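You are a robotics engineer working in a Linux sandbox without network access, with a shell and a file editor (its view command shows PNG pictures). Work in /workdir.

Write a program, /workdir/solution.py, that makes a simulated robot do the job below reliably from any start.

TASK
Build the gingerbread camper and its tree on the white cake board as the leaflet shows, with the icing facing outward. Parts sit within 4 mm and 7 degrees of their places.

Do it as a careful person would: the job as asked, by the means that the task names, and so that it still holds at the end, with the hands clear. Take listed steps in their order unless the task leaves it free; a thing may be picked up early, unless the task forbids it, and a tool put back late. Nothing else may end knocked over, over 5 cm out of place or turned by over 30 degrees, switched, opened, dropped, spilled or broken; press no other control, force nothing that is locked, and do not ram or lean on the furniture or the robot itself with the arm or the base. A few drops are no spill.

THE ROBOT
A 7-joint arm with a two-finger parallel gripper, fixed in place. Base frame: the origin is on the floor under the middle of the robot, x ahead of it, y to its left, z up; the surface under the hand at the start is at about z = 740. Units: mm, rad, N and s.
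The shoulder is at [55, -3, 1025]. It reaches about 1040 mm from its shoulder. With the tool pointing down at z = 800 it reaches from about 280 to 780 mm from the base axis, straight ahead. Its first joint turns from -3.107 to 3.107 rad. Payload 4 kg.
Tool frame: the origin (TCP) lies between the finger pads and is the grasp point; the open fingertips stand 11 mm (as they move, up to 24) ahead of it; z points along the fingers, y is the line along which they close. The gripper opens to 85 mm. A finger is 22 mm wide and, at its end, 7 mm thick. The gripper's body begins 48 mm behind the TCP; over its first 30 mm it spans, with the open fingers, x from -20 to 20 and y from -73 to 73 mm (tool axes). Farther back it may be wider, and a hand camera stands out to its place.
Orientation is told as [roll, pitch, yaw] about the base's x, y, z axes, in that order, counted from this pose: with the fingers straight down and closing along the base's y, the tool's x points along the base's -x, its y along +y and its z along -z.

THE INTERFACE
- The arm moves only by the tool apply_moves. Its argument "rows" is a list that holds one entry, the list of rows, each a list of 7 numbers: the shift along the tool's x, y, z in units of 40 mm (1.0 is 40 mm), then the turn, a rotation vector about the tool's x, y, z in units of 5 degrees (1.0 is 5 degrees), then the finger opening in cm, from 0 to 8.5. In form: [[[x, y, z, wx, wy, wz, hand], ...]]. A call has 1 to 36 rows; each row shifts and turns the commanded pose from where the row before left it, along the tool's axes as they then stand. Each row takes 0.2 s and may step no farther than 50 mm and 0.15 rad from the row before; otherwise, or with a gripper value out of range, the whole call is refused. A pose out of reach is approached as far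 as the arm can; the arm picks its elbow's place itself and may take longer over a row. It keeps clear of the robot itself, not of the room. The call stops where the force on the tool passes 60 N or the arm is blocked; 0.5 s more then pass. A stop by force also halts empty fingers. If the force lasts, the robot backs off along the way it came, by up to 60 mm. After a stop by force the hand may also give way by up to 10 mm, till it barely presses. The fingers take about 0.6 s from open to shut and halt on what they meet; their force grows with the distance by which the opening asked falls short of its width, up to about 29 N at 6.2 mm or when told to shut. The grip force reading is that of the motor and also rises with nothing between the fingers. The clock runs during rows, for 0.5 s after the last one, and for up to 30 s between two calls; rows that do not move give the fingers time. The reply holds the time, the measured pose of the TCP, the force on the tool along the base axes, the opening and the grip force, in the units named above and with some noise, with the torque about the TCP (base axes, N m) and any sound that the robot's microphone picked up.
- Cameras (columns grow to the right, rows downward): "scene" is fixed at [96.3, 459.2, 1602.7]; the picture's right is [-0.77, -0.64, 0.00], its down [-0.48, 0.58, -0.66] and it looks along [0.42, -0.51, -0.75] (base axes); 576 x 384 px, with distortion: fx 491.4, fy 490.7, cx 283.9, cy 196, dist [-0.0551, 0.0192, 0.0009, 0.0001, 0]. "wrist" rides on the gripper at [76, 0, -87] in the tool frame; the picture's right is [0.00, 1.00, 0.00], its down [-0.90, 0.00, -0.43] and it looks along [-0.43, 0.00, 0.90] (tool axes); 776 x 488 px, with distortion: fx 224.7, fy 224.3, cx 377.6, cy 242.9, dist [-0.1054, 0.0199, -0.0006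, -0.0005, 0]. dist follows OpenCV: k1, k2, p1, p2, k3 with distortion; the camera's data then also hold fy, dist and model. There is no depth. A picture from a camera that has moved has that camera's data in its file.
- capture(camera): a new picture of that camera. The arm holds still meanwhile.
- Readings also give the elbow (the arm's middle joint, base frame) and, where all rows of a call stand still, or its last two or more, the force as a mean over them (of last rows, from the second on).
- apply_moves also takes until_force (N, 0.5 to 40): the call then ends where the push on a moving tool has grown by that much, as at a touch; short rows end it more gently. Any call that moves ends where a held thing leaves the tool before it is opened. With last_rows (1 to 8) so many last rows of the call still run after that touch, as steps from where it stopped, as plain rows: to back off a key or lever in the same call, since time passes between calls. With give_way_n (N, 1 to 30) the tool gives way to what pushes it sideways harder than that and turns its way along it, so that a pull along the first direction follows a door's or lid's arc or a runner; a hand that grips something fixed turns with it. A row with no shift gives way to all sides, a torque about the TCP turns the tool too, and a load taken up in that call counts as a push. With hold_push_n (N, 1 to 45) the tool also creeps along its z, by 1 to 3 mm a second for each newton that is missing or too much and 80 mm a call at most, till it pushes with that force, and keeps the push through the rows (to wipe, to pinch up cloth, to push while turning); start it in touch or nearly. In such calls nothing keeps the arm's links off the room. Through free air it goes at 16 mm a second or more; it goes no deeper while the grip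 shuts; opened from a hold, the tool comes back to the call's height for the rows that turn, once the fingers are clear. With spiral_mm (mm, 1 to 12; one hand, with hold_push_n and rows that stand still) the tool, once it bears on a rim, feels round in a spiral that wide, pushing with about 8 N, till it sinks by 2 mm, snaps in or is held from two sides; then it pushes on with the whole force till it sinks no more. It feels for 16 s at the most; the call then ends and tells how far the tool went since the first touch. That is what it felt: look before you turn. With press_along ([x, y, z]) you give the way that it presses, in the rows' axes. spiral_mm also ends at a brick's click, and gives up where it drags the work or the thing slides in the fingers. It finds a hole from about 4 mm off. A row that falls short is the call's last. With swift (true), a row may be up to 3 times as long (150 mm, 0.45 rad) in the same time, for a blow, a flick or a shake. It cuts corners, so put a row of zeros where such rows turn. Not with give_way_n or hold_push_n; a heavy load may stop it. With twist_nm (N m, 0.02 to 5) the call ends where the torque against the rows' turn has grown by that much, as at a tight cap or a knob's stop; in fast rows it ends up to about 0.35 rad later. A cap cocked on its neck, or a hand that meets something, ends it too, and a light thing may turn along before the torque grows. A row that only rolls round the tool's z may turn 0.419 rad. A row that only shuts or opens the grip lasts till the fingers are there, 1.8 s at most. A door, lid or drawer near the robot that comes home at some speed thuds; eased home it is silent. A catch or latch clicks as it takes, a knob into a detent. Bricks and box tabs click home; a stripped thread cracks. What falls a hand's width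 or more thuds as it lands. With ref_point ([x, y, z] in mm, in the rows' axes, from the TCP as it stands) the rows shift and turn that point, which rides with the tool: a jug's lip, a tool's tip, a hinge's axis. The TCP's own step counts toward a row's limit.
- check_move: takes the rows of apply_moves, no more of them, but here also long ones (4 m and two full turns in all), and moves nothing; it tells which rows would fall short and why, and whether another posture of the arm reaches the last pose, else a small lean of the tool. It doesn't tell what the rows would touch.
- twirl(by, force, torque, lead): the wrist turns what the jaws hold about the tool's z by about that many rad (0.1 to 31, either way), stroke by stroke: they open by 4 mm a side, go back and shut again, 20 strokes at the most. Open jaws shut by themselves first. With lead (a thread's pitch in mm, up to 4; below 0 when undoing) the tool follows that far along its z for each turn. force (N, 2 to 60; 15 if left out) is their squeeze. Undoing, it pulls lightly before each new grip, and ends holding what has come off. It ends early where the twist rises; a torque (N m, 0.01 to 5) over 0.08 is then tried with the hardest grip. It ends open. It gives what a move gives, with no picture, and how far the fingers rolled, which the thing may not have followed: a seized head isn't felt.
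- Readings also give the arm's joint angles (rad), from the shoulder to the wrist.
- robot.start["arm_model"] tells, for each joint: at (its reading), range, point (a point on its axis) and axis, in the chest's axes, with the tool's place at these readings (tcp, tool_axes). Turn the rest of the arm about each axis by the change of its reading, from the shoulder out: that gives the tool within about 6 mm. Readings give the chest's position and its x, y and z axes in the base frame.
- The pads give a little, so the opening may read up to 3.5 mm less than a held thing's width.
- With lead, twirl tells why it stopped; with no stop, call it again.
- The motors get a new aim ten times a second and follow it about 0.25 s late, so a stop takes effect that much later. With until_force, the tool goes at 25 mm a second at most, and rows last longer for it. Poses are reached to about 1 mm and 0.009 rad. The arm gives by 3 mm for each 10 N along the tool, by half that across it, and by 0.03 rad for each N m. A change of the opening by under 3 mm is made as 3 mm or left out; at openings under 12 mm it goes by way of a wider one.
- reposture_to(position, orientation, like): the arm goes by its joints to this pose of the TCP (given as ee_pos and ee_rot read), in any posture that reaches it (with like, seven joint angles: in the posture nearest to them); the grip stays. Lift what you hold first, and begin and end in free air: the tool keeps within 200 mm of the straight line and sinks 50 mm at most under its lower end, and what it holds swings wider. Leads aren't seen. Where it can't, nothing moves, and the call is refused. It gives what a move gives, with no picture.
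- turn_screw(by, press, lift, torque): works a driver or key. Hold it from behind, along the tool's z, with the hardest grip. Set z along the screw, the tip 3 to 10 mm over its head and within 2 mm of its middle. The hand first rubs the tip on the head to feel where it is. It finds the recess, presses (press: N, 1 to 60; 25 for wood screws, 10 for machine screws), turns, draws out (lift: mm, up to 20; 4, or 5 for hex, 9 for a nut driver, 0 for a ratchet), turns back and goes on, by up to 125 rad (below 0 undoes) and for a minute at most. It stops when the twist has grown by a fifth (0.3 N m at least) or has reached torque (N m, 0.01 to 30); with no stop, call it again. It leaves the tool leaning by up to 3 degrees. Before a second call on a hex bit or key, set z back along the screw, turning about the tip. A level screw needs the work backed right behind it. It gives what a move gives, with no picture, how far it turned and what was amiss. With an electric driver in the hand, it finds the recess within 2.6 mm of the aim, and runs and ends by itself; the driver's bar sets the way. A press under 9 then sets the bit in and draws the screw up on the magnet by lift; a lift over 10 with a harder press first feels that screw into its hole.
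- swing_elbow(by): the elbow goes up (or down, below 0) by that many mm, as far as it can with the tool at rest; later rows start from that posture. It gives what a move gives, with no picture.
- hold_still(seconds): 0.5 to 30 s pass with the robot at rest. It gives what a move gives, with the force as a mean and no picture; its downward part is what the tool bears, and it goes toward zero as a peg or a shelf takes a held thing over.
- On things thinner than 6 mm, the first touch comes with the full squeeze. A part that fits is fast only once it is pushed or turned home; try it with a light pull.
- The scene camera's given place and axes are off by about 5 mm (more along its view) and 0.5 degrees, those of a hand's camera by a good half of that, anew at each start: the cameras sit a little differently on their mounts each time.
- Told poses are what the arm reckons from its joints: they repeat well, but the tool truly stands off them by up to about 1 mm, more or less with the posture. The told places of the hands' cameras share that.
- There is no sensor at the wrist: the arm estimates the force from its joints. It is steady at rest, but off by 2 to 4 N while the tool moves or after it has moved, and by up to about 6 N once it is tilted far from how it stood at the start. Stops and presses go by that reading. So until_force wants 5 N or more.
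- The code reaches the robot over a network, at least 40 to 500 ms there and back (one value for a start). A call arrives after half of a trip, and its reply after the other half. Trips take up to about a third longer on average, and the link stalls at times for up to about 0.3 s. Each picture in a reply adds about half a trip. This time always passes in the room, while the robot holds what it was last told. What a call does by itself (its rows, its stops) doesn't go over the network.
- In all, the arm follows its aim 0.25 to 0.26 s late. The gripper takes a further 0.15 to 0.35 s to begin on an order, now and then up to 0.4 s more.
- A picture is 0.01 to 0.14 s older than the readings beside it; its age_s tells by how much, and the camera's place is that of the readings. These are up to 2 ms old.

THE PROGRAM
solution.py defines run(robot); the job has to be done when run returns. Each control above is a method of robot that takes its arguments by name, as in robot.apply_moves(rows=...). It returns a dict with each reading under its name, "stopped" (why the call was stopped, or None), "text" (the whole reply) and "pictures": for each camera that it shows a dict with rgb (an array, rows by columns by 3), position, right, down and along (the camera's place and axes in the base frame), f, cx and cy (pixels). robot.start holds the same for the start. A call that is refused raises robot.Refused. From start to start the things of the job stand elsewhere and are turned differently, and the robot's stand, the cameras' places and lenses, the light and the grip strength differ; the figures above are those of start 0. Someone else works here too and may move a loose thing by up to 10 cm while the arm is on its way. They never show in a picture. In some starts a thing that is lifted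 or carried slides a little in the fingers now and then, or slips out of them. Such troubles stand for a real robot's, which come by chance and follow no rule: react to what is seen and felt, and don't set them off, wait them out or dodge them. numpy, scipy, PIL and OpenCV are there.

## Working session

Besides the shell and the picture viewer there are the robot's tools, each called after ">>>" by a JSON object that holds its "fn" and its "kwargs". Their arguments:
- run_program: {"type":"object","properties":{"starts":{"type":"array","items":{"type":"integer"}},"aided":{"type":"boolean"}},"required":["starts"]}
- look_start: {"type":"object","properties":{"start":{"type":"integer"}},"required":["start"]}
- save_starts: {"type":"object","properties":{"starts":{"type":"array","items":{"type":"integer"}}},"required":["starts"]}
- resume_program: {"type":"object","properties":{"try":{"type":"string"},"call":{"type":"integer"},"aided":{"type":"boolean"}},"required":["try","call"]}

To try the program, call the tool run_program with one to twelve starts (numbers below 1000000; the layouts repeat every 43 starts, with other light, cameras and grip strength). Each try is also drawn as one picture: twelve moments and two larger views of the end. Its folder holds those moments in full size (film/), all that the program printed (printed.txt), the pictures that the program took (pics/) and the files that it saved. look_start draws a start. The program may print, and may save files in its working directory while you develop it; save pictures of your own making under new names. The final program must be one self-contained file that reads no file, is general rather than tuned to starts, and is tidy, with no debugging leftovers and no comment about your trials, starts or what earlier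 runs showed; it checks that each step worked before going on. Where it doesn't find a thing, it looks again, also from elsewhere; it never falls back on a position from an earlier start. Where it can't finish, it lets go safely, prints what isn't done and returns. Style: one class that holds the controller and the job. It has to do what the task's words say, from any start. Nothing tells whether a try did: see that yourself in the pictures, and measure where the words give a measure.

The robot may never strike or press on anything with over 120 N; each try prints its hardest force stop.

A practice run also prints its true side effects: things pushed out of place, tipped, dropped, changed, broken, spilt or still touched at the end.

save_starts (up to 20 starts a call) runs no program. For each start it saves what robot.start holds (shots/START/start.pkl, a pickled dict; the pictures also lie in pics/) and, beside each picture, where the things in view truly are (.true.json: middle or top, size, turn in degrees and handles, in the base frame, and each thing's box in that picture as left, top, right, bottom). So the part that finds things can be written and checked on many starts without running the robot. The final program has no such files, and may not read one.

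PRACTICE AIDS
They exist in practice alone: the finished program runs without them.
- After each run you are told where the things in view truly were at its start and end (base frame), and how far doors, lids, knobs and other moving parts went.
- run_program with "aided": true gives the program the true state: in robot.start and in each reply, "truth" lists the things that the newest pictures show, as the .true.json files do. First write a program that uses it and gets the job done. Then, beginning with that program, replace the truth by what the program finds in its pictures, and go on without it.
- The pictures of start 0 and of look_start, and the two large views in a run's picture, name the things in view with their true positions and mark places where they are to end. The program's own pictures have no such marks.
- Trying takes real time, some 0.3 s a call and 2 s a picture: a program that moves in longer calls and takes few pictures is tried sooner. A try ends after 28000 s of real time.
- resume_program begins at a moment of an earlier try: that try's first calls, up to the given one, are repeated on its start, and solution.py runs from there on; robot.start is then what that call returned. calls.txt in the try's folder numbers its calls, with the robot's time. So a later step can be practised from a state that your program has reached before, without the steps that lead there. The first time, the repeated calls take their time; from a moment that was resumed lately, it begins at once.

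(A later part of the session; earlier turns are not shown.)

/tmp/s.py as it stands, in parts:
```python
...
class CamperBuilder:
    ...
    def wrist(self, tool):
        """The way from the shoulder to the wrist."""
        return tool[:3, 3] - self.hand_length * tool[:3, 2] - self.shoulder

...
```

```bash
cd /workdir; sed -n 796,828p solution.py; sed -n 1205,1444p solution.py
```

```text
    def set_fingers(self, opening):
        self.opening = opening
        self.follow([self.aim])

    def grips_with(self, force):
        """Whether the fingers squeeze this hard; a reading close to it is averaged with further ones."""
        readings = [self.reply["finger_force"]]
        while len(readings) < 4 and abs(np.mean(readings) - force) < 0.7 / len(readings):
            self.reply = self.robot.hold_still(seconds=0.5)
            readings.append(self.reply["finger_force"])
        return np.mean(readings) > force

    def holding(self):
        return self.grips_with(0.6)

    def grip(self, part, width):
        """Closes onto a part a little further each time, since a full squeeze would crack or dent it."""
        wide, asked = self.opening, width - 0.45
        for attempt in range(12):
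            self.set_fingers(asked)
            gap = self.reply["grip_width"]
            if self.grips_with(part.firmness * max(0.68, 1 - 0.06 * attempt)):
                return True
            self.set_fingers(wide - 0.13 * (attempt % 4))
            # A gumdrop's width depends on where it is touched, so the fingers feel their way to it.
            felt = part.sort == "gumdrop"
            if attempt > 1 and gap < part.width - (3.0 if felt else 0.8):
                break
            asked = (gap if felt else width) - part.squeeze * min(1.0, 0.82 + 0.06 * attempt)
        return False

    # ---- what is where

                    + 10 * max(0, 3.5 - cover) + np.abs(pitches).sum() / 20)
            ways.append(SimpleNamespace(cost=cost, host=SMALL, goal=goals[choice], grasp=grasp, approach=grasp,
                                        width=18.4))
        return min(ways, key=lambda way: way.cost)

    def next_way(self, part):
        """Straight to its place, unless a stray gumdrop or a far roof has to be gripped anew on a holder."""
        if part.sort == "gumdrop" and (tilt_of(part.seat) > 1 or part.host == ROOF):
            return self.plan_return(part)
        way = self.plan(part, part.goal_host, part.goals)
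        gap = self.clearance(self.where(part.name) @ way.grasp, way.width + 14, [part.name])
        if part.sort == "gumdrop" and gap < 3:
            return self.plan_return(part)
        if part.sort == "roof" and part.host is None and way.cost > 5.5:
            return self.plan(part, LARGE, [pose(yaw=turn) for turn in range(0, 360, 20)])
        return way

    # ---- the job

    def rise_of(self, part):
        """How far the hand rises from its grasp until the fingertips are well over the part."""
        return part.shape.corners[:, 2].max() - part.grip_level + 22

    def way_down(self, target, rises):
        """The heights over a target at which the hand stops to look, beginning above everything."""
        clear = self.clear_height() - target[2, 3]
        return [clear, *rises] if clear > rises[0] + 20 else rises

    def reach_for(self, part, way):
        """Brings the open fingers round a part; false if it has moved or something was in the way."""
        self.opening = way.width + 14
        planned = self.where(part.name)
        for rise in self.way_down(planned @ way.approach, [self.rise_of(part)]):
            arrived = self.travel(self.eased(shifted(planned @ way.approach, rise * UP)))
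            if not (arrived and self.sight(self.look(), part)
                    and np.abs(difference(planned, self.where(part.name))).max() < 2.5):
                return False
        target = self.where(part.name) @ way.approach
        if self.line(shifted(target, 18 * UP), 6.0, until_force=10) or self.line(target, 4.0, until_force=10):
            return False
        self.settle(target)
        fit = self.refit([self.look()], part.name, [0, 1], [2, 2], [5, 3, 2])
        if fit.area > 150:
            aside = fit.values @ way.grasp[:2, 1]
            if fit.colour < 0.3 or abs(aside) > 2.5:
                return False
            target = target @ pose(y=aside)
        if abs(difference(self.tool(), target)[1]) > 0.6:
            self.settle(target)
        return True

    def pick(self, part, way):
        """Takes a part and lifts it a little; false if it was not there or did not come along."""
        if self.reach_for(part, way) and self.grip(part, way.width):
            miss = difference(self.tool(), self.where(part.name) @ way.approach)
            part.source = part.host, part.seat
            part.host, part.seat = HAND, nudge(miss * (1, 0, 1, 0, 0, 0)) @ np.linalg.inv(way.grasp)
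            self.line(shifted(self.aim, 18 * UP), 3.0)
            if self.still_held(part):
                # A roof that has slid hangs by the very top of its chimney, so it is set back and taken anew.
                if part.sort == "roof" and self.measure_held(self.look(), part) > 4:
                    self.set_down(part, *part.source)
                return part.host == HAND
        self.line(self.eased(shifted(self.aim, self.rise_of(part) * UP)), 8.0)
        return False

    def still_held(self, part):
        """Whether the part is still between the fingers; if not, it will be looked for where it was taken."""
        if not self.holding():
            part.host, part.seat = part.source
            self.set_fingers(self.opening + 14)
        return part.host == HAND

    def measure_held(self, view, part):
        """Updates how the roof or an upright gumdrop hangs in the fingers, and tells how far it has slid."""
        if part.sort == "roof":
            fit = self.refit([view], ROOF, [0, 1, 2, 4, 5], [3, 0.5, 3, 4, 0.5], [8, 5, 3, 2], pivot=pose(z=15))
        else:
            fit = self.refit([view], part.name, [0, 1], [1, 1], [4, 3, 2])
        if fit.share < 0.6:
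            return 0.0
        slide = np.linalg.norm(difference(part.seat, fit.seat)[:3])
        part.seat = fit.seat
        return slide

    def carry(self, part, host, goal):
        """Brings the held part just over its goal; false if it slipped out or the goal has moved."""
        # A side wall comes down a little outside, so that it does not brush the end walls.
        side = part.sort == "side"
        goal = goal @ pose(y=-2.5 * side)
        for rise in self.way_down(self.where(host) @ goal @ np.linalg.inv(part.seat),
                                  [90 if side else part.entry + 25, part.entry + 4]):
            planned = self.where(host) @ goal
            arrived = self.travel(shifted(planned @ np.linalg.inv(part.seat), rise * UP))
            view = self.look()
            if not self.still_held(part):
                return False
            if ROOF in (part.name, host):
                self.measure_held(view, part)
            if not (self.track(view, host) and arrived
                    and np.abs(difference(planned, self.where(host) @ goal)).max() < 2.5):
                self.recheck(host)
                return False
        return True

    def set_down(self, part, host, goal):
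        """Lowers the held part from just over its goal and lets go of it; false if it stuck on the way."""
        # At the limit of its reach the hand leans about the mouth of the slot, so that the part still finds it.
        frame = self.where(host) @ goal
        mouth = moved(frame, (part.shape.corners[:, 2].min() + part.entry) * UP)
        above, halfway, target = (self.eased(shifted(frame @ np.linalg.inv(part.seat), rise * UP), mouth, 3.0)
                                  for rise in np.linspace(part.entry + 3, 0, 3))
        self.line(above, 2.0)
        self.settle(above)
        if np.abs(difference(above, self.tool())).max() > 3:
            return False
        if not self.follow(self.straight(self.aim, halfway, 1.5) + self.straight(halfway, target, 1.5), until_force=12):
            self.settle(target)
        elif self.tool()[2, 3] > target[2, 3] + part.entry / 2:
            self.line(above, 3.0)
            return False
        self.set_fingers(self.reply["grip_width"] + 14)
        part.host, part.seat = host, goal
        self.line(self.eased(shifted(target, self.rise_of(part) * UP)), 8.0)
        return True

    def place(self, part, host, goal):
        """Takes the held part to a goal and leaves it there; false if that has to be tried again."""
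        return self.carry(part, host, goal) and self.set_down(part, host, goal)

    def at_goal(self, part):
        if part.host != part.goal_host:
            return False
        if part.sort == "gumdrop":
            return tilt_of(part.seat) < 1 and np.linalg.norm(part.seat[:3, 3] - part.goals[0][:3, 3]) < 3
        errors = np.array([difference(goal, part.seat) for goal in part.goals]).reshape(-1, 2, 3)
        return (np.linalg.norm(errors, axis=2) < (4, 6)).all(axis=1).any()

    def sits_in_ring(self, part):
        """Whether a gumdrop stands on the floor of its ring; one that is caught on the rim stands higher."""
        if self.at_goal(part):
            views = self.look_round(part, (120, 45, -45, -120))
            fit = self.refit(views, ROOF, [0, 1, 5], [2, 2, 2], [4, 3, 2])
            if fit.share > 0.5:
                self.things[ROOF].seat = fit.seat
                level = self.refit(views, ROOF, [2], [2], [3, 2]).values[0]
                fit = self.refit(views, part.name, [0, 1, 2], [3, 3, 3], [6, 4, 3, 2])
                if fit.colour > 0.6 and fit.share > 0.5 and np.linalg.norm(fit.values[:2]) < 2.5:
                    return fit.values[2] - level < 0.8
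        self.locate(part)
        return False

    def inspect(self, part):
        """Whether a part that was let go sits in its place; if not, where it is instead is noted."""
        if part.sort == "gumdrop":
            return self.sits_in_ring(part) or (self.at_goal(part) and self.sits_in_ring(part))
        fit = self.refit([self.look()], part.name, range(6), [3] * 6, [6, 4, 3, 2])
        if fit.colour < 0.45 or fit.share < 0.6 or np.abs(fit.values).max() > 3:
            self.recheck(part.host)
            views = [self.look_from(self.where(part.name)[:2, 3], 300, turn) for turn in (90, 0, -90)]
            fit = self.refit(views, part.name, range(6), [5] * 6, [10, 6, 4, 3, 2])
            if fit.colour < 0.4 or fit.share < 0.45:
                raise RuntimeError(f"the {part.name} does not stand where it was put")
            seat, part.seat = part.seat, fit.seat
            if self.at_goal(part):
                part.seat = seat
        return self.at_goal(part)

    def install(self, part):
        """Takes one step of the leaflet, and tries again until the part is seen in its place."""
        for _ in range(10):
            if part.host != HAND:
                way = self.next_way(part)
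                if not self.pick(part, way):
                    self.locate(part)
                    continue
            if self.place(part, way.host, way.goal):
                if self.inspect(part):
                    part.done = True
                    return
            elif part.host != HAND:
                self.locate(part)
            elif self.flipped():
                self.place(part, *part.source)
        raise RuntimeError(f"the {part.name} could not be seated")

    def review(self):
        """Looks the work over from three sides; a part that shows out of its place is no longer done."""
        for _ in range(3):
            views = [self.look_from(self.where(BOARD)[:2, 3], 330, turn) for turn in (120, 0, -120)]
            if all(self.track(view, BOARD) for view in views):
                break
            self.recheck(BOARD)
        for part in self.parts:
            fit = self.refit(views, part.name, [0, 1, 2], [2, 2, 2], [4, 3, 2])
            if fit.area > 500 and min(fit.colour, fit.share) < 0.4:
                part.done = False
                if part.sort != "gumdrop":
                    raise RuntimeError(f"the {part.name} no longer shows in its place")
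                part.done = self.inspect(part)

    def let_go(self):
        """Puts a held part back, or else sets it down gently, and takes the hand out of the way."""
        for part in self.riders(HAND):
            with suppress(RuntimeError):
                self.place(part, *part.source)
            if part.host == HAND:
                hang = self.clear_height() - CLEAR_LEVEL - self.headroom
                self.line(shifted(self.aim, (TABLE + hang - self.aim[2, 3]) * UP), 2.0, until_force=6)
                self.set_fingers(self.opening + 14)
                part.host, part.seat = None, None
        self.rise()

    def find_kit(self):
        scene = make_view(self.robot.start["pictures"]["scene"])
        for name in (BOARD, LARGE, SMALL, ROOF):
            guess, merit = self.search(scene, name, WORK_AREA, 260)
            self.find(name, guess[:2, 3] if merit > 0.35 else None)
            if name == BOARD:
                self.calibrate()

    def build(self):
        try:
            self.find_kit()
            for _ in range(3):
                waiting = [part for part in self.parts if not part.done]
                for part in waiting:
                    self.install(part)
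                if waiting:
                    self.review()
        except (RuntimeError, self.robot.Refused) as trouble:
            print(f"Stopped: {trouble}.")
            with suppress(RuntimeError, self.robot.Refused):
                self.let_go()
        missing = [part.name for part in self.parts if not part.done]
        print(f"Not done: {', '.join(missing)}." if missing else "The camper and its tree are built.")


def run(robot):
    CamperBuilder(robot).build()
```

View /workdir/runs/066_start33/film.png

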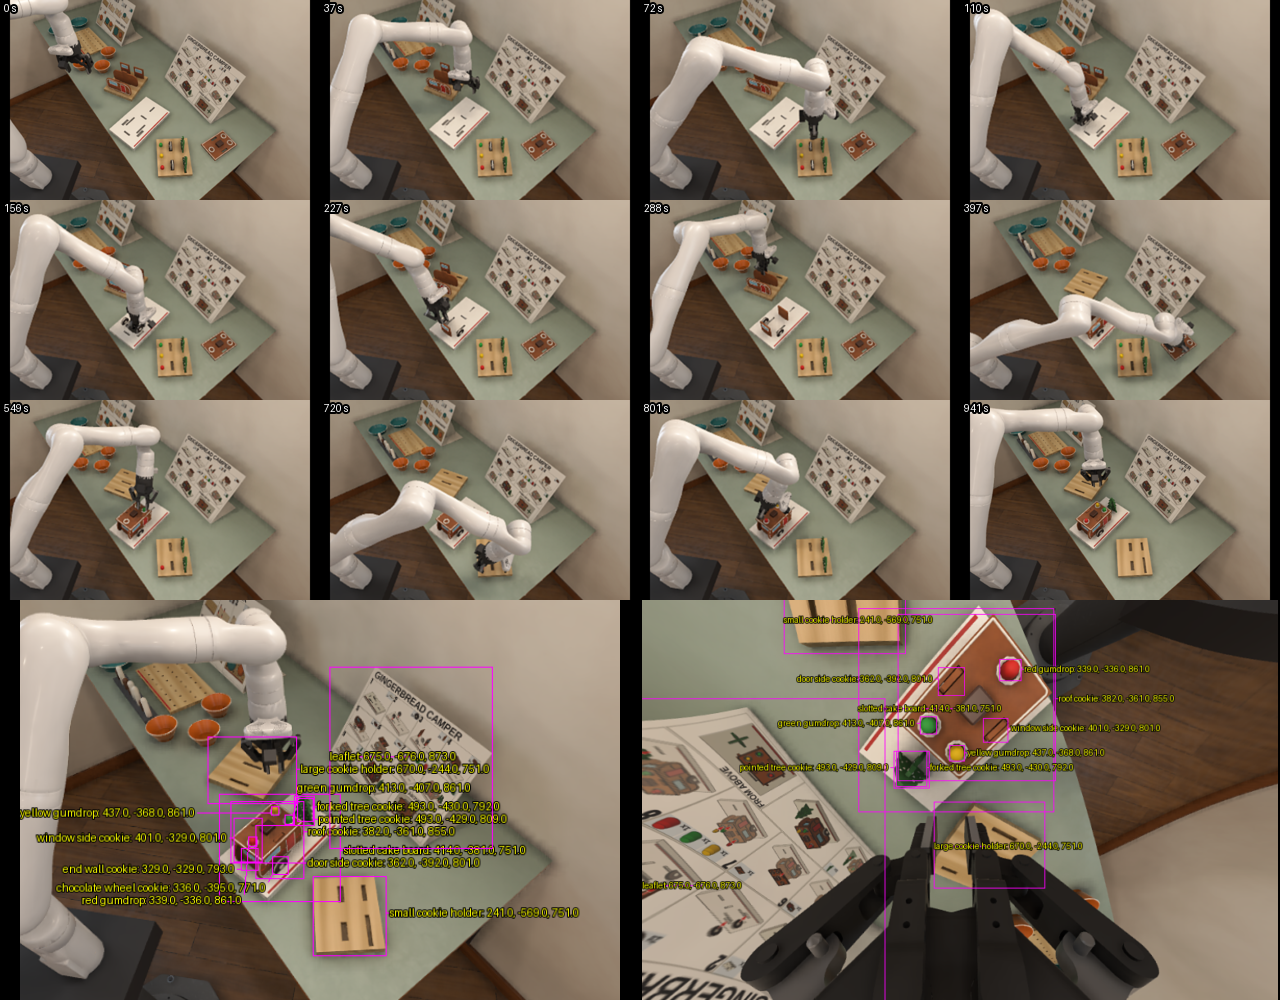

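```bash
cd /workdir; for d in runs/066_*; do echo "$d $(ls $d/pics/*.png 2>/dev/null | wc -l) pics $(grep -c capture $d/calls.txt) captures $(grep -c hold_still $d/calls.txt) holds; end $(tail -1 $d/calls.txt)"; done; ls runs/066_start33/pics | head -8; python - <<'E'
import glob, cv2, numpy as np
fs=sorted(glob.glob('runs/066_start33/pics/*wrist.png'))
ts=[l.split() for l in open('runs/066_start33/calls.txt') if 'capture' in l]
print(len(fs),len(ts))
off=len(fs)-len(ts)
sel=[(f,ts[i-off]) for i,f in enumerate(fs) if i>=off and 380<float(ts[i-off][1])<860]
print(len(sel))
tiles=[]
for f,t in sel:
    im=cv2.imread(f)[120:440,200:560]
    im=cv2.resize(im,(198,176),interpolation=cv2.INTER_AREA)
    cv2.putText(im,t[1],(2,14),0,0.5,(0,255,255),2)
    tiles.append(im)
while len(tiles)%9: tiles.append(np.zeros_like(tiles[0]))
cv2.imwrite('tmp/s33.png',np.vstack([np.hstack(tiles[i:i+9]) for i in range(0,len(tiles),9)]))
E
```

```text
runs/066_start32 102 pics 100 captures 12 holds; end 416 714.5 s capture
runs/066_start33 128 pics 126 captures 6 holds; end 490 941.0 s capture
runs/066_start34 107 pics 105 captures 12 holds; end 429 666.8 s capture
runs/066_start35 110 pics 108 captures 15 holds; end 447 683.8 s capture
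runs/066_start36 102 pics 100 captures 10 holds; end 417 825.2 s capture
runs/066_start37 107 pics 105 captures 11 holds; end 421 636.3 s capture
runs/066_start38 102 pics 100 captures 28 holds; end 433 779.2 s capture
runs/066_start39 102 pics 100 captures 7 holds; end 420 735.2 s capture
runs/066_start40 102 pics 100 captures 10 holds; end 395 594.7 s capture
runs/066_start41 102 pics 100 captures 10 holds; end 419 644.0 s capture
runs/066_start42 102 pics 100 captures 9 holds; end 424 691.7 s capture
000_scene.json
000_scene.png
000_wrist.json
000_wrist.png
004_wrist.json
004_wrist.png
007_wrist.json
007_wrist.png
127 126
67
```

View /workdir/tmp/s33.png

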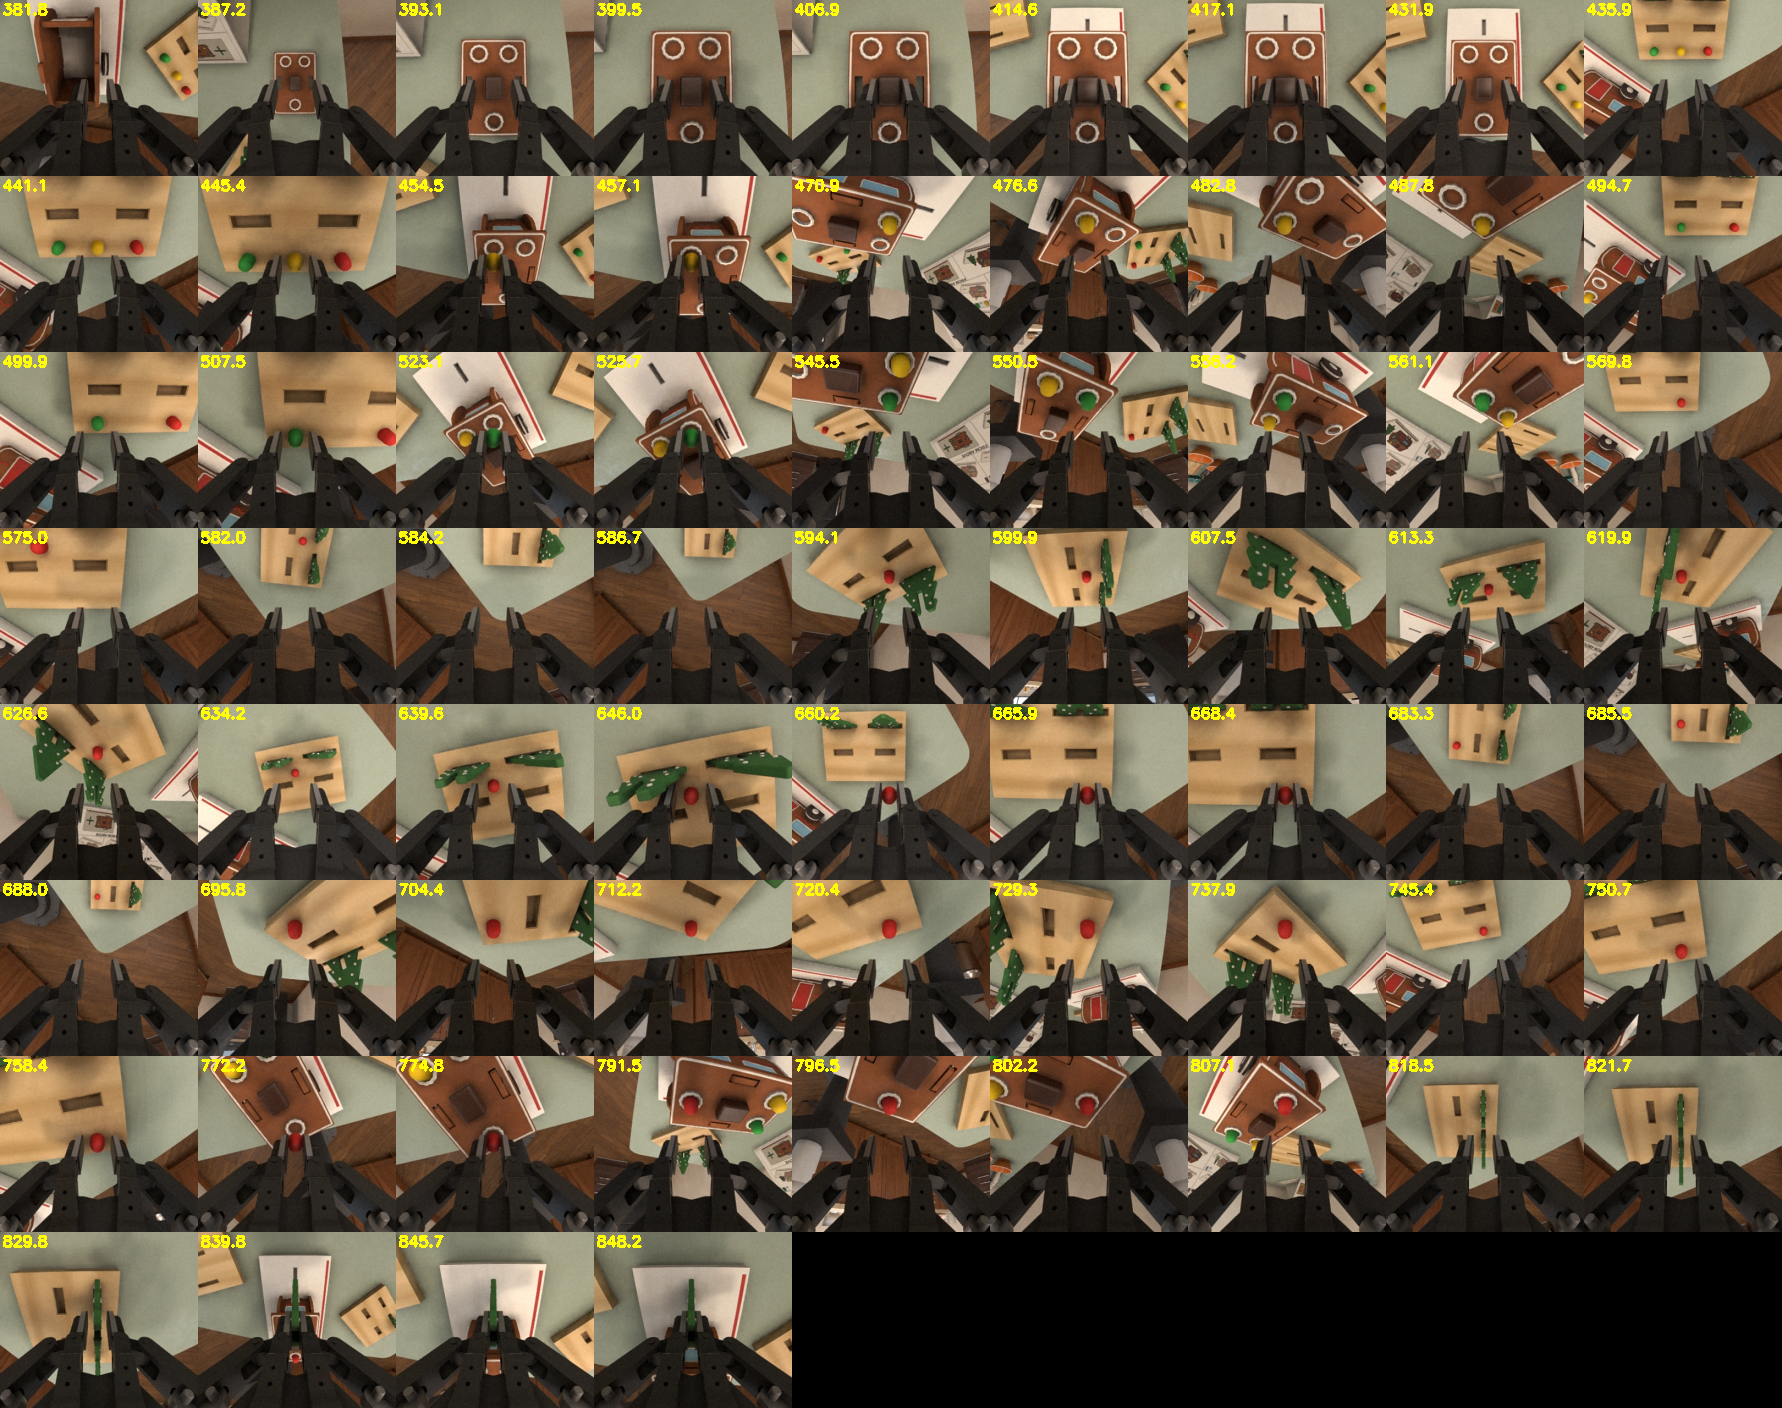

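```bash
cd /workdir; python - <<'E'
import glob, cv2, numpy as np
for s in (34,35,37):
    fs=sorted(glob.glob(f'runs/066_start{s}/pics/*wrist.png'))[1:]
    ts=[l.split() for l in open(f'runs/066_start{s}/calls.txt') if 'capture' in l]
    tiles=[]
    for f,t in zip(fs,ts):
        im=cv2.imread(f)[120:440,200:560]
        im=cv2.resize(im,(162,144),interpolation=cv2.INTER_AREA)
        cv2.putText(im,t[1],(2,14),0,0.5,(0,255,255),2)
        tiles.append(im)
    while len(tiles)%12: tiles.append(np.zeros_like(tiles[0]))
    cv2.imwrite(f'tmp/s{s}.png',np.vstack([np.hstack(tiles[i:i+12]) for i in range(0,len(tiles),12)]))
E
```

```text
(no output)
```

View /workdir/tmp/s34.png

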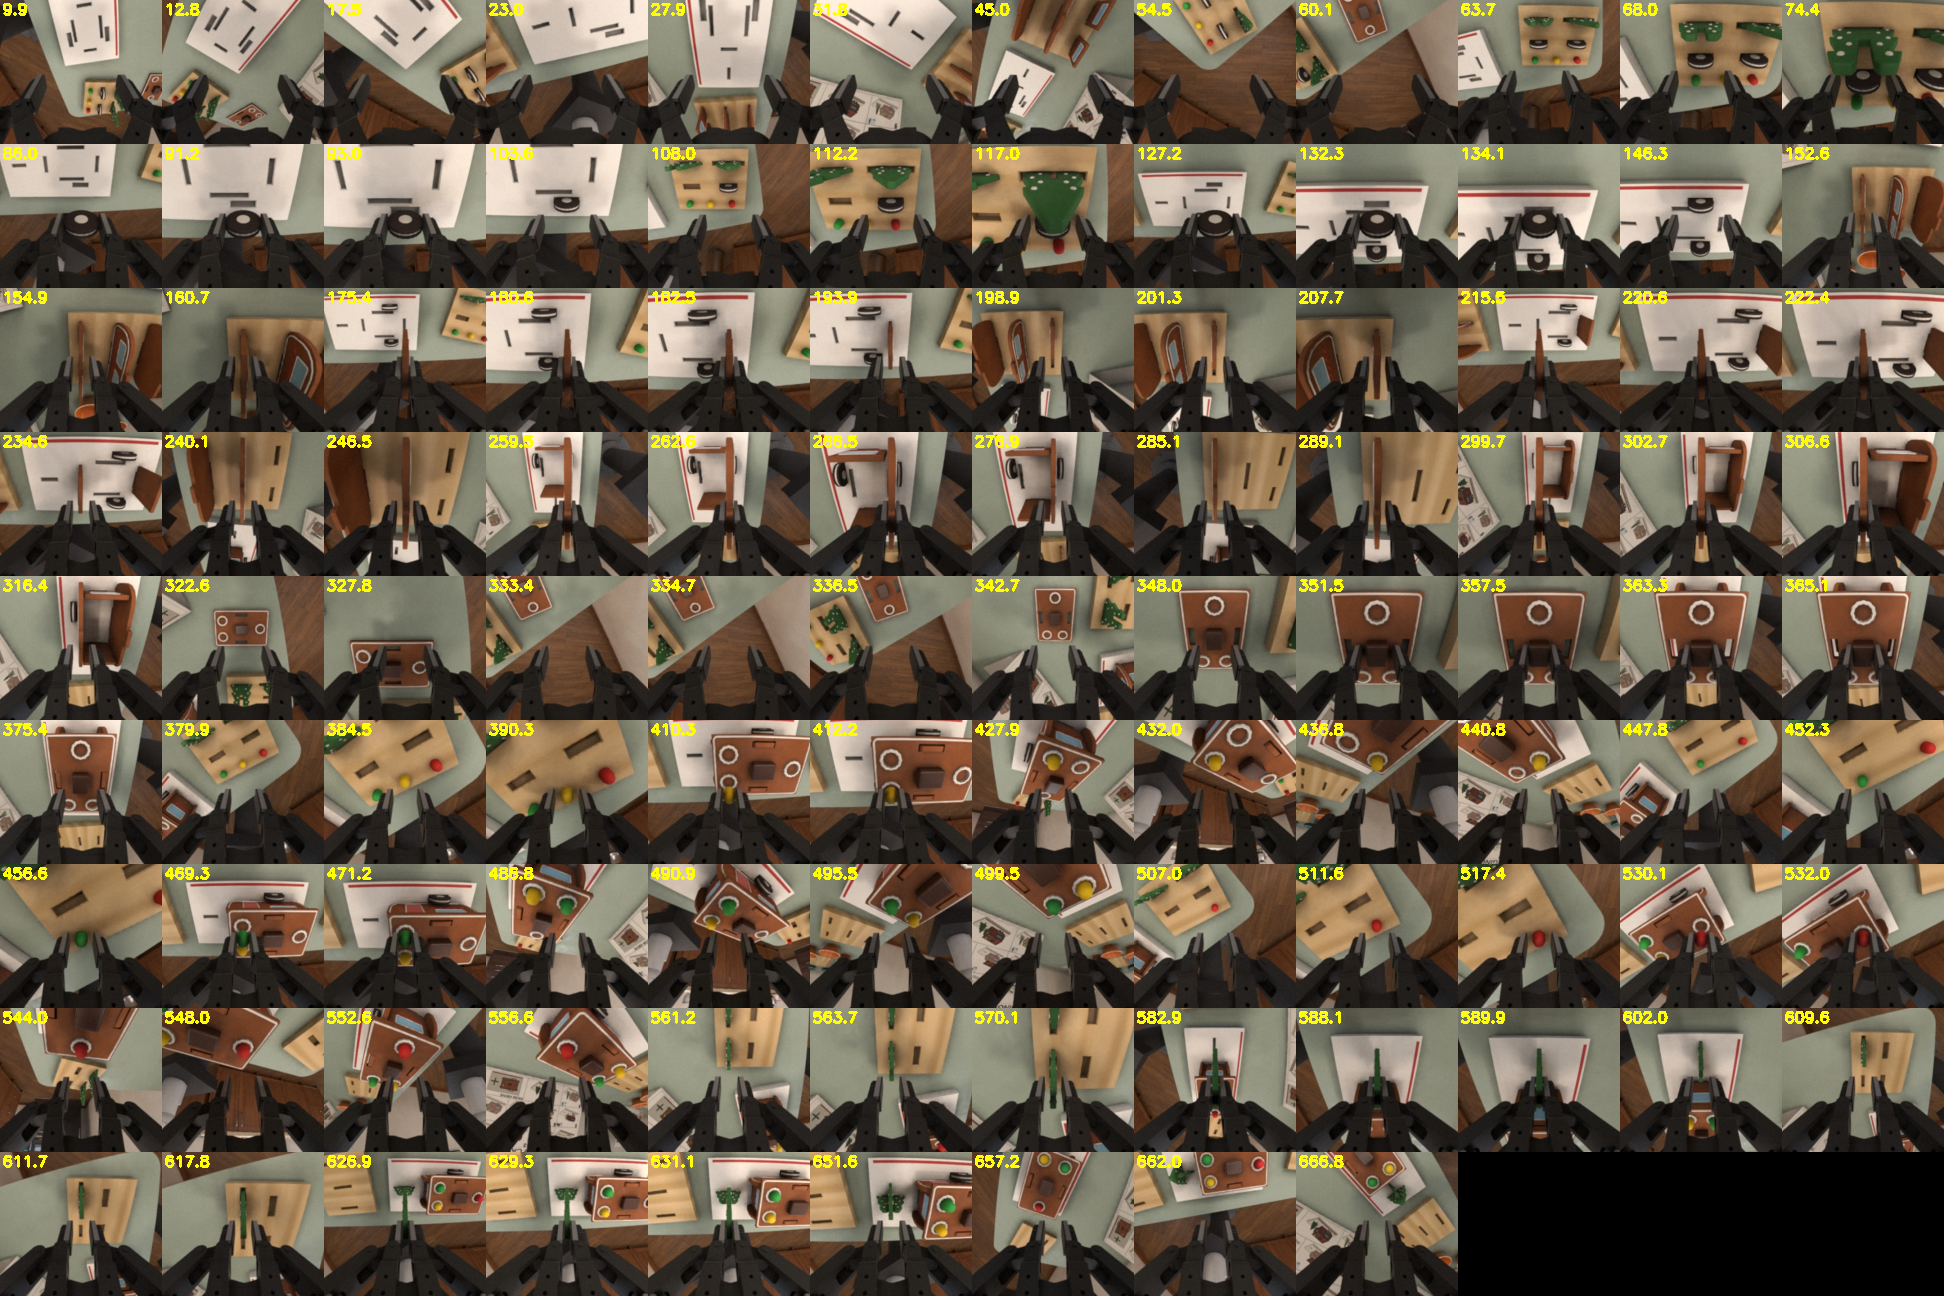

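View /workdir/tmp/s35.png

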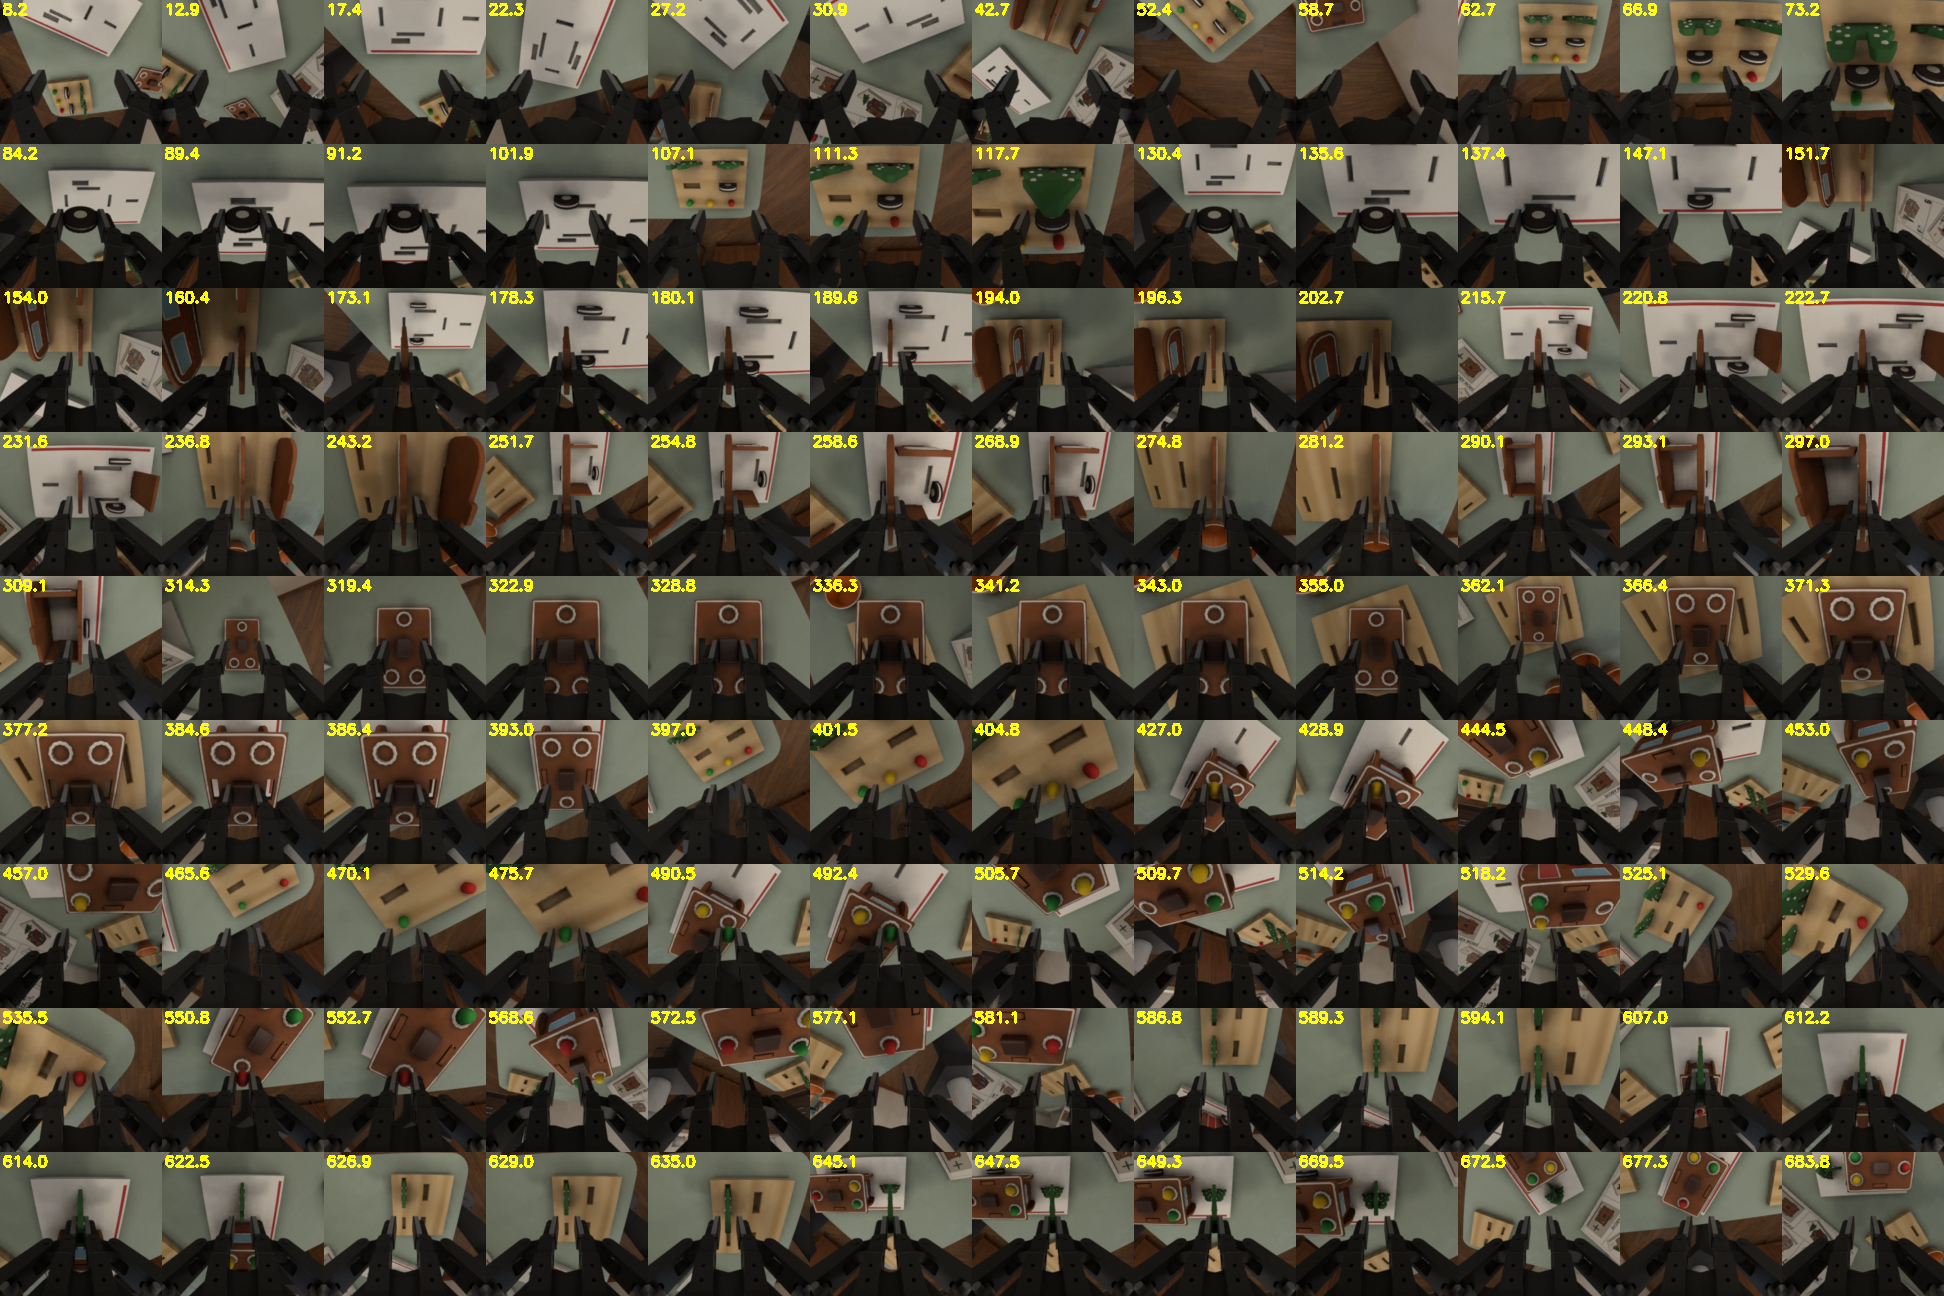

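View /workdir/tmp/s37.png

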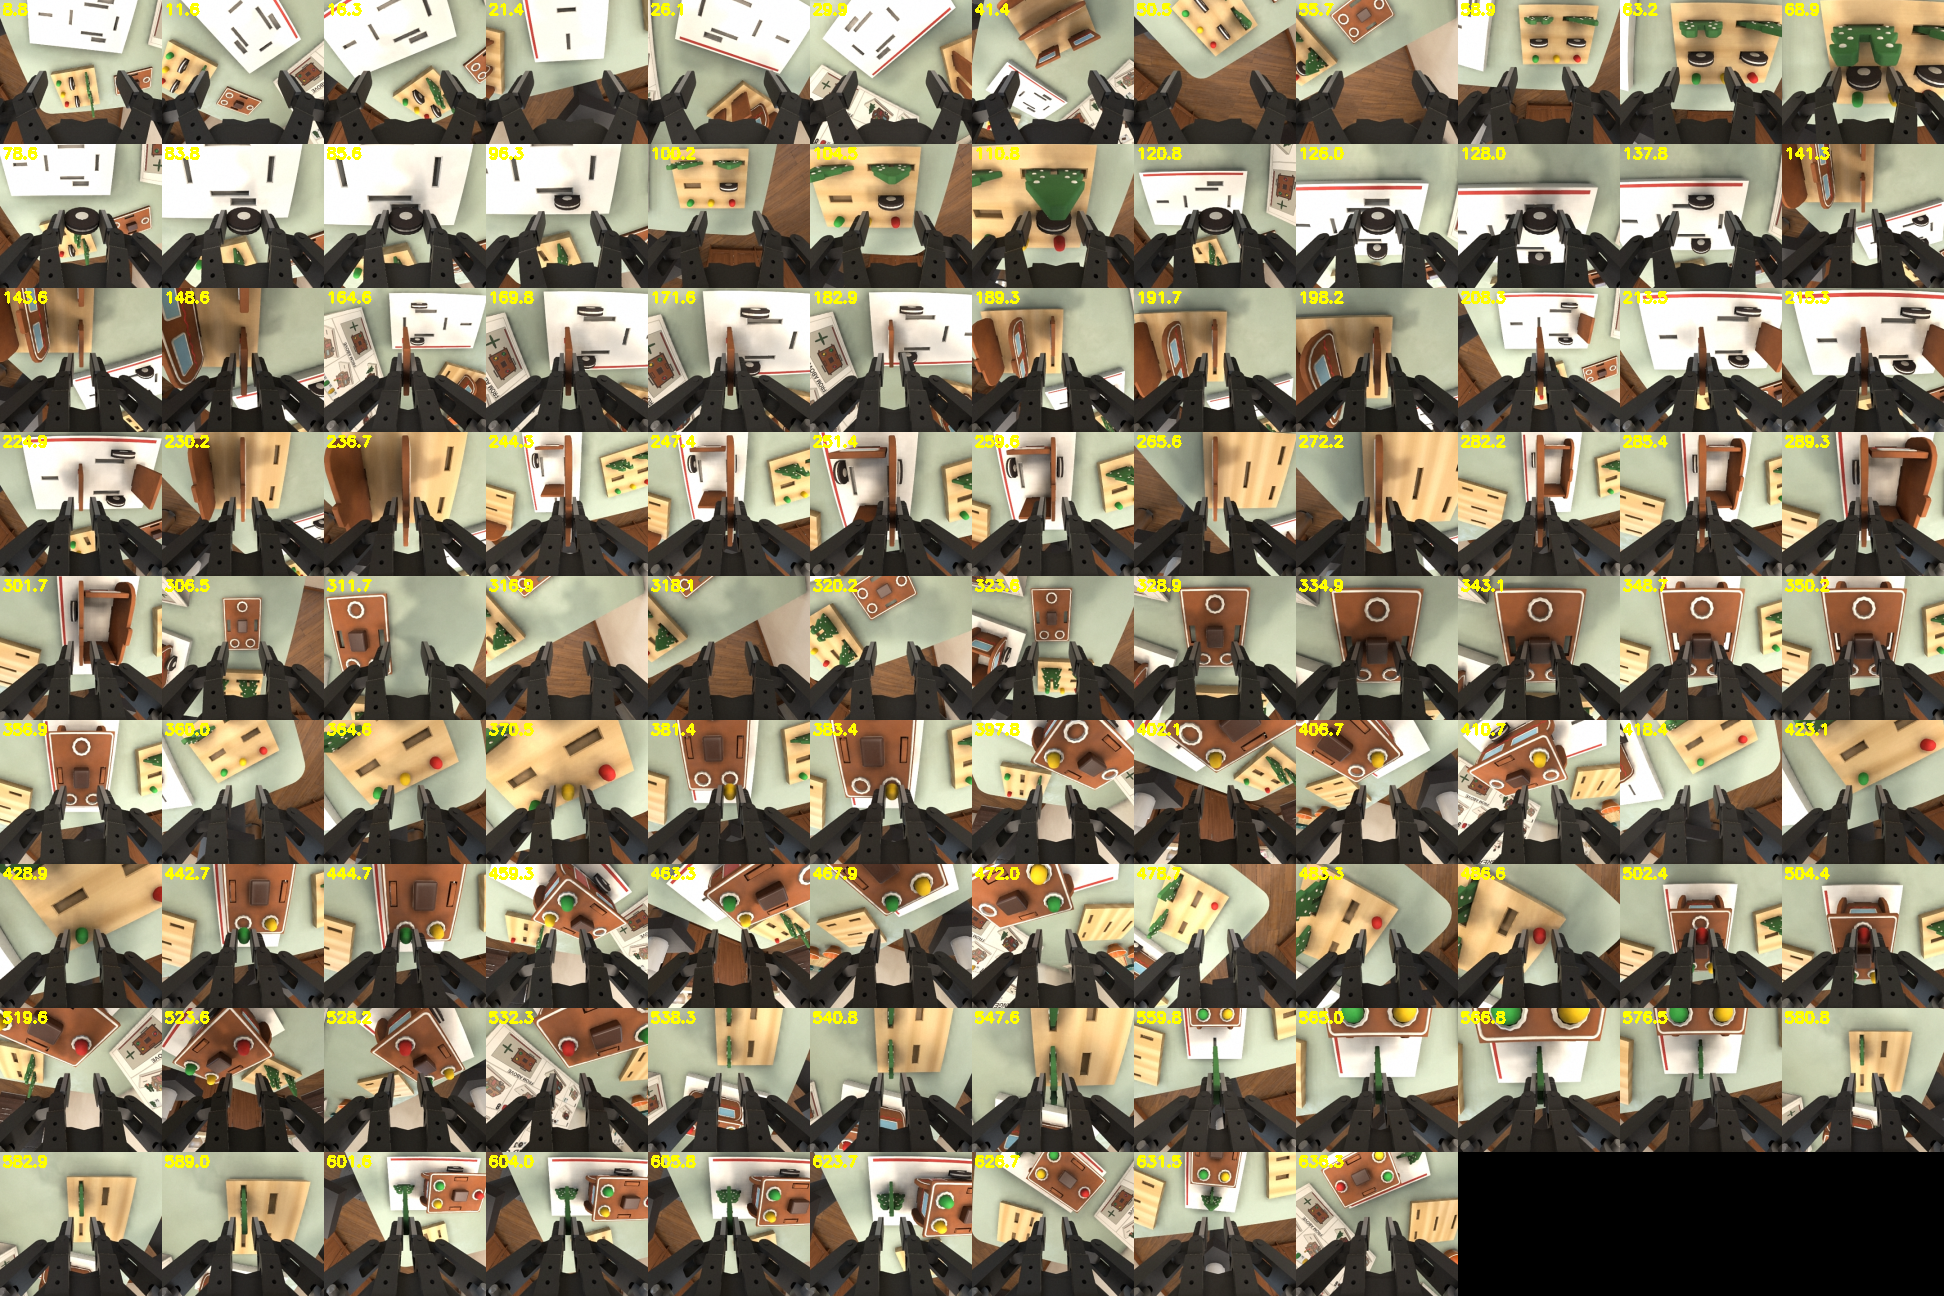

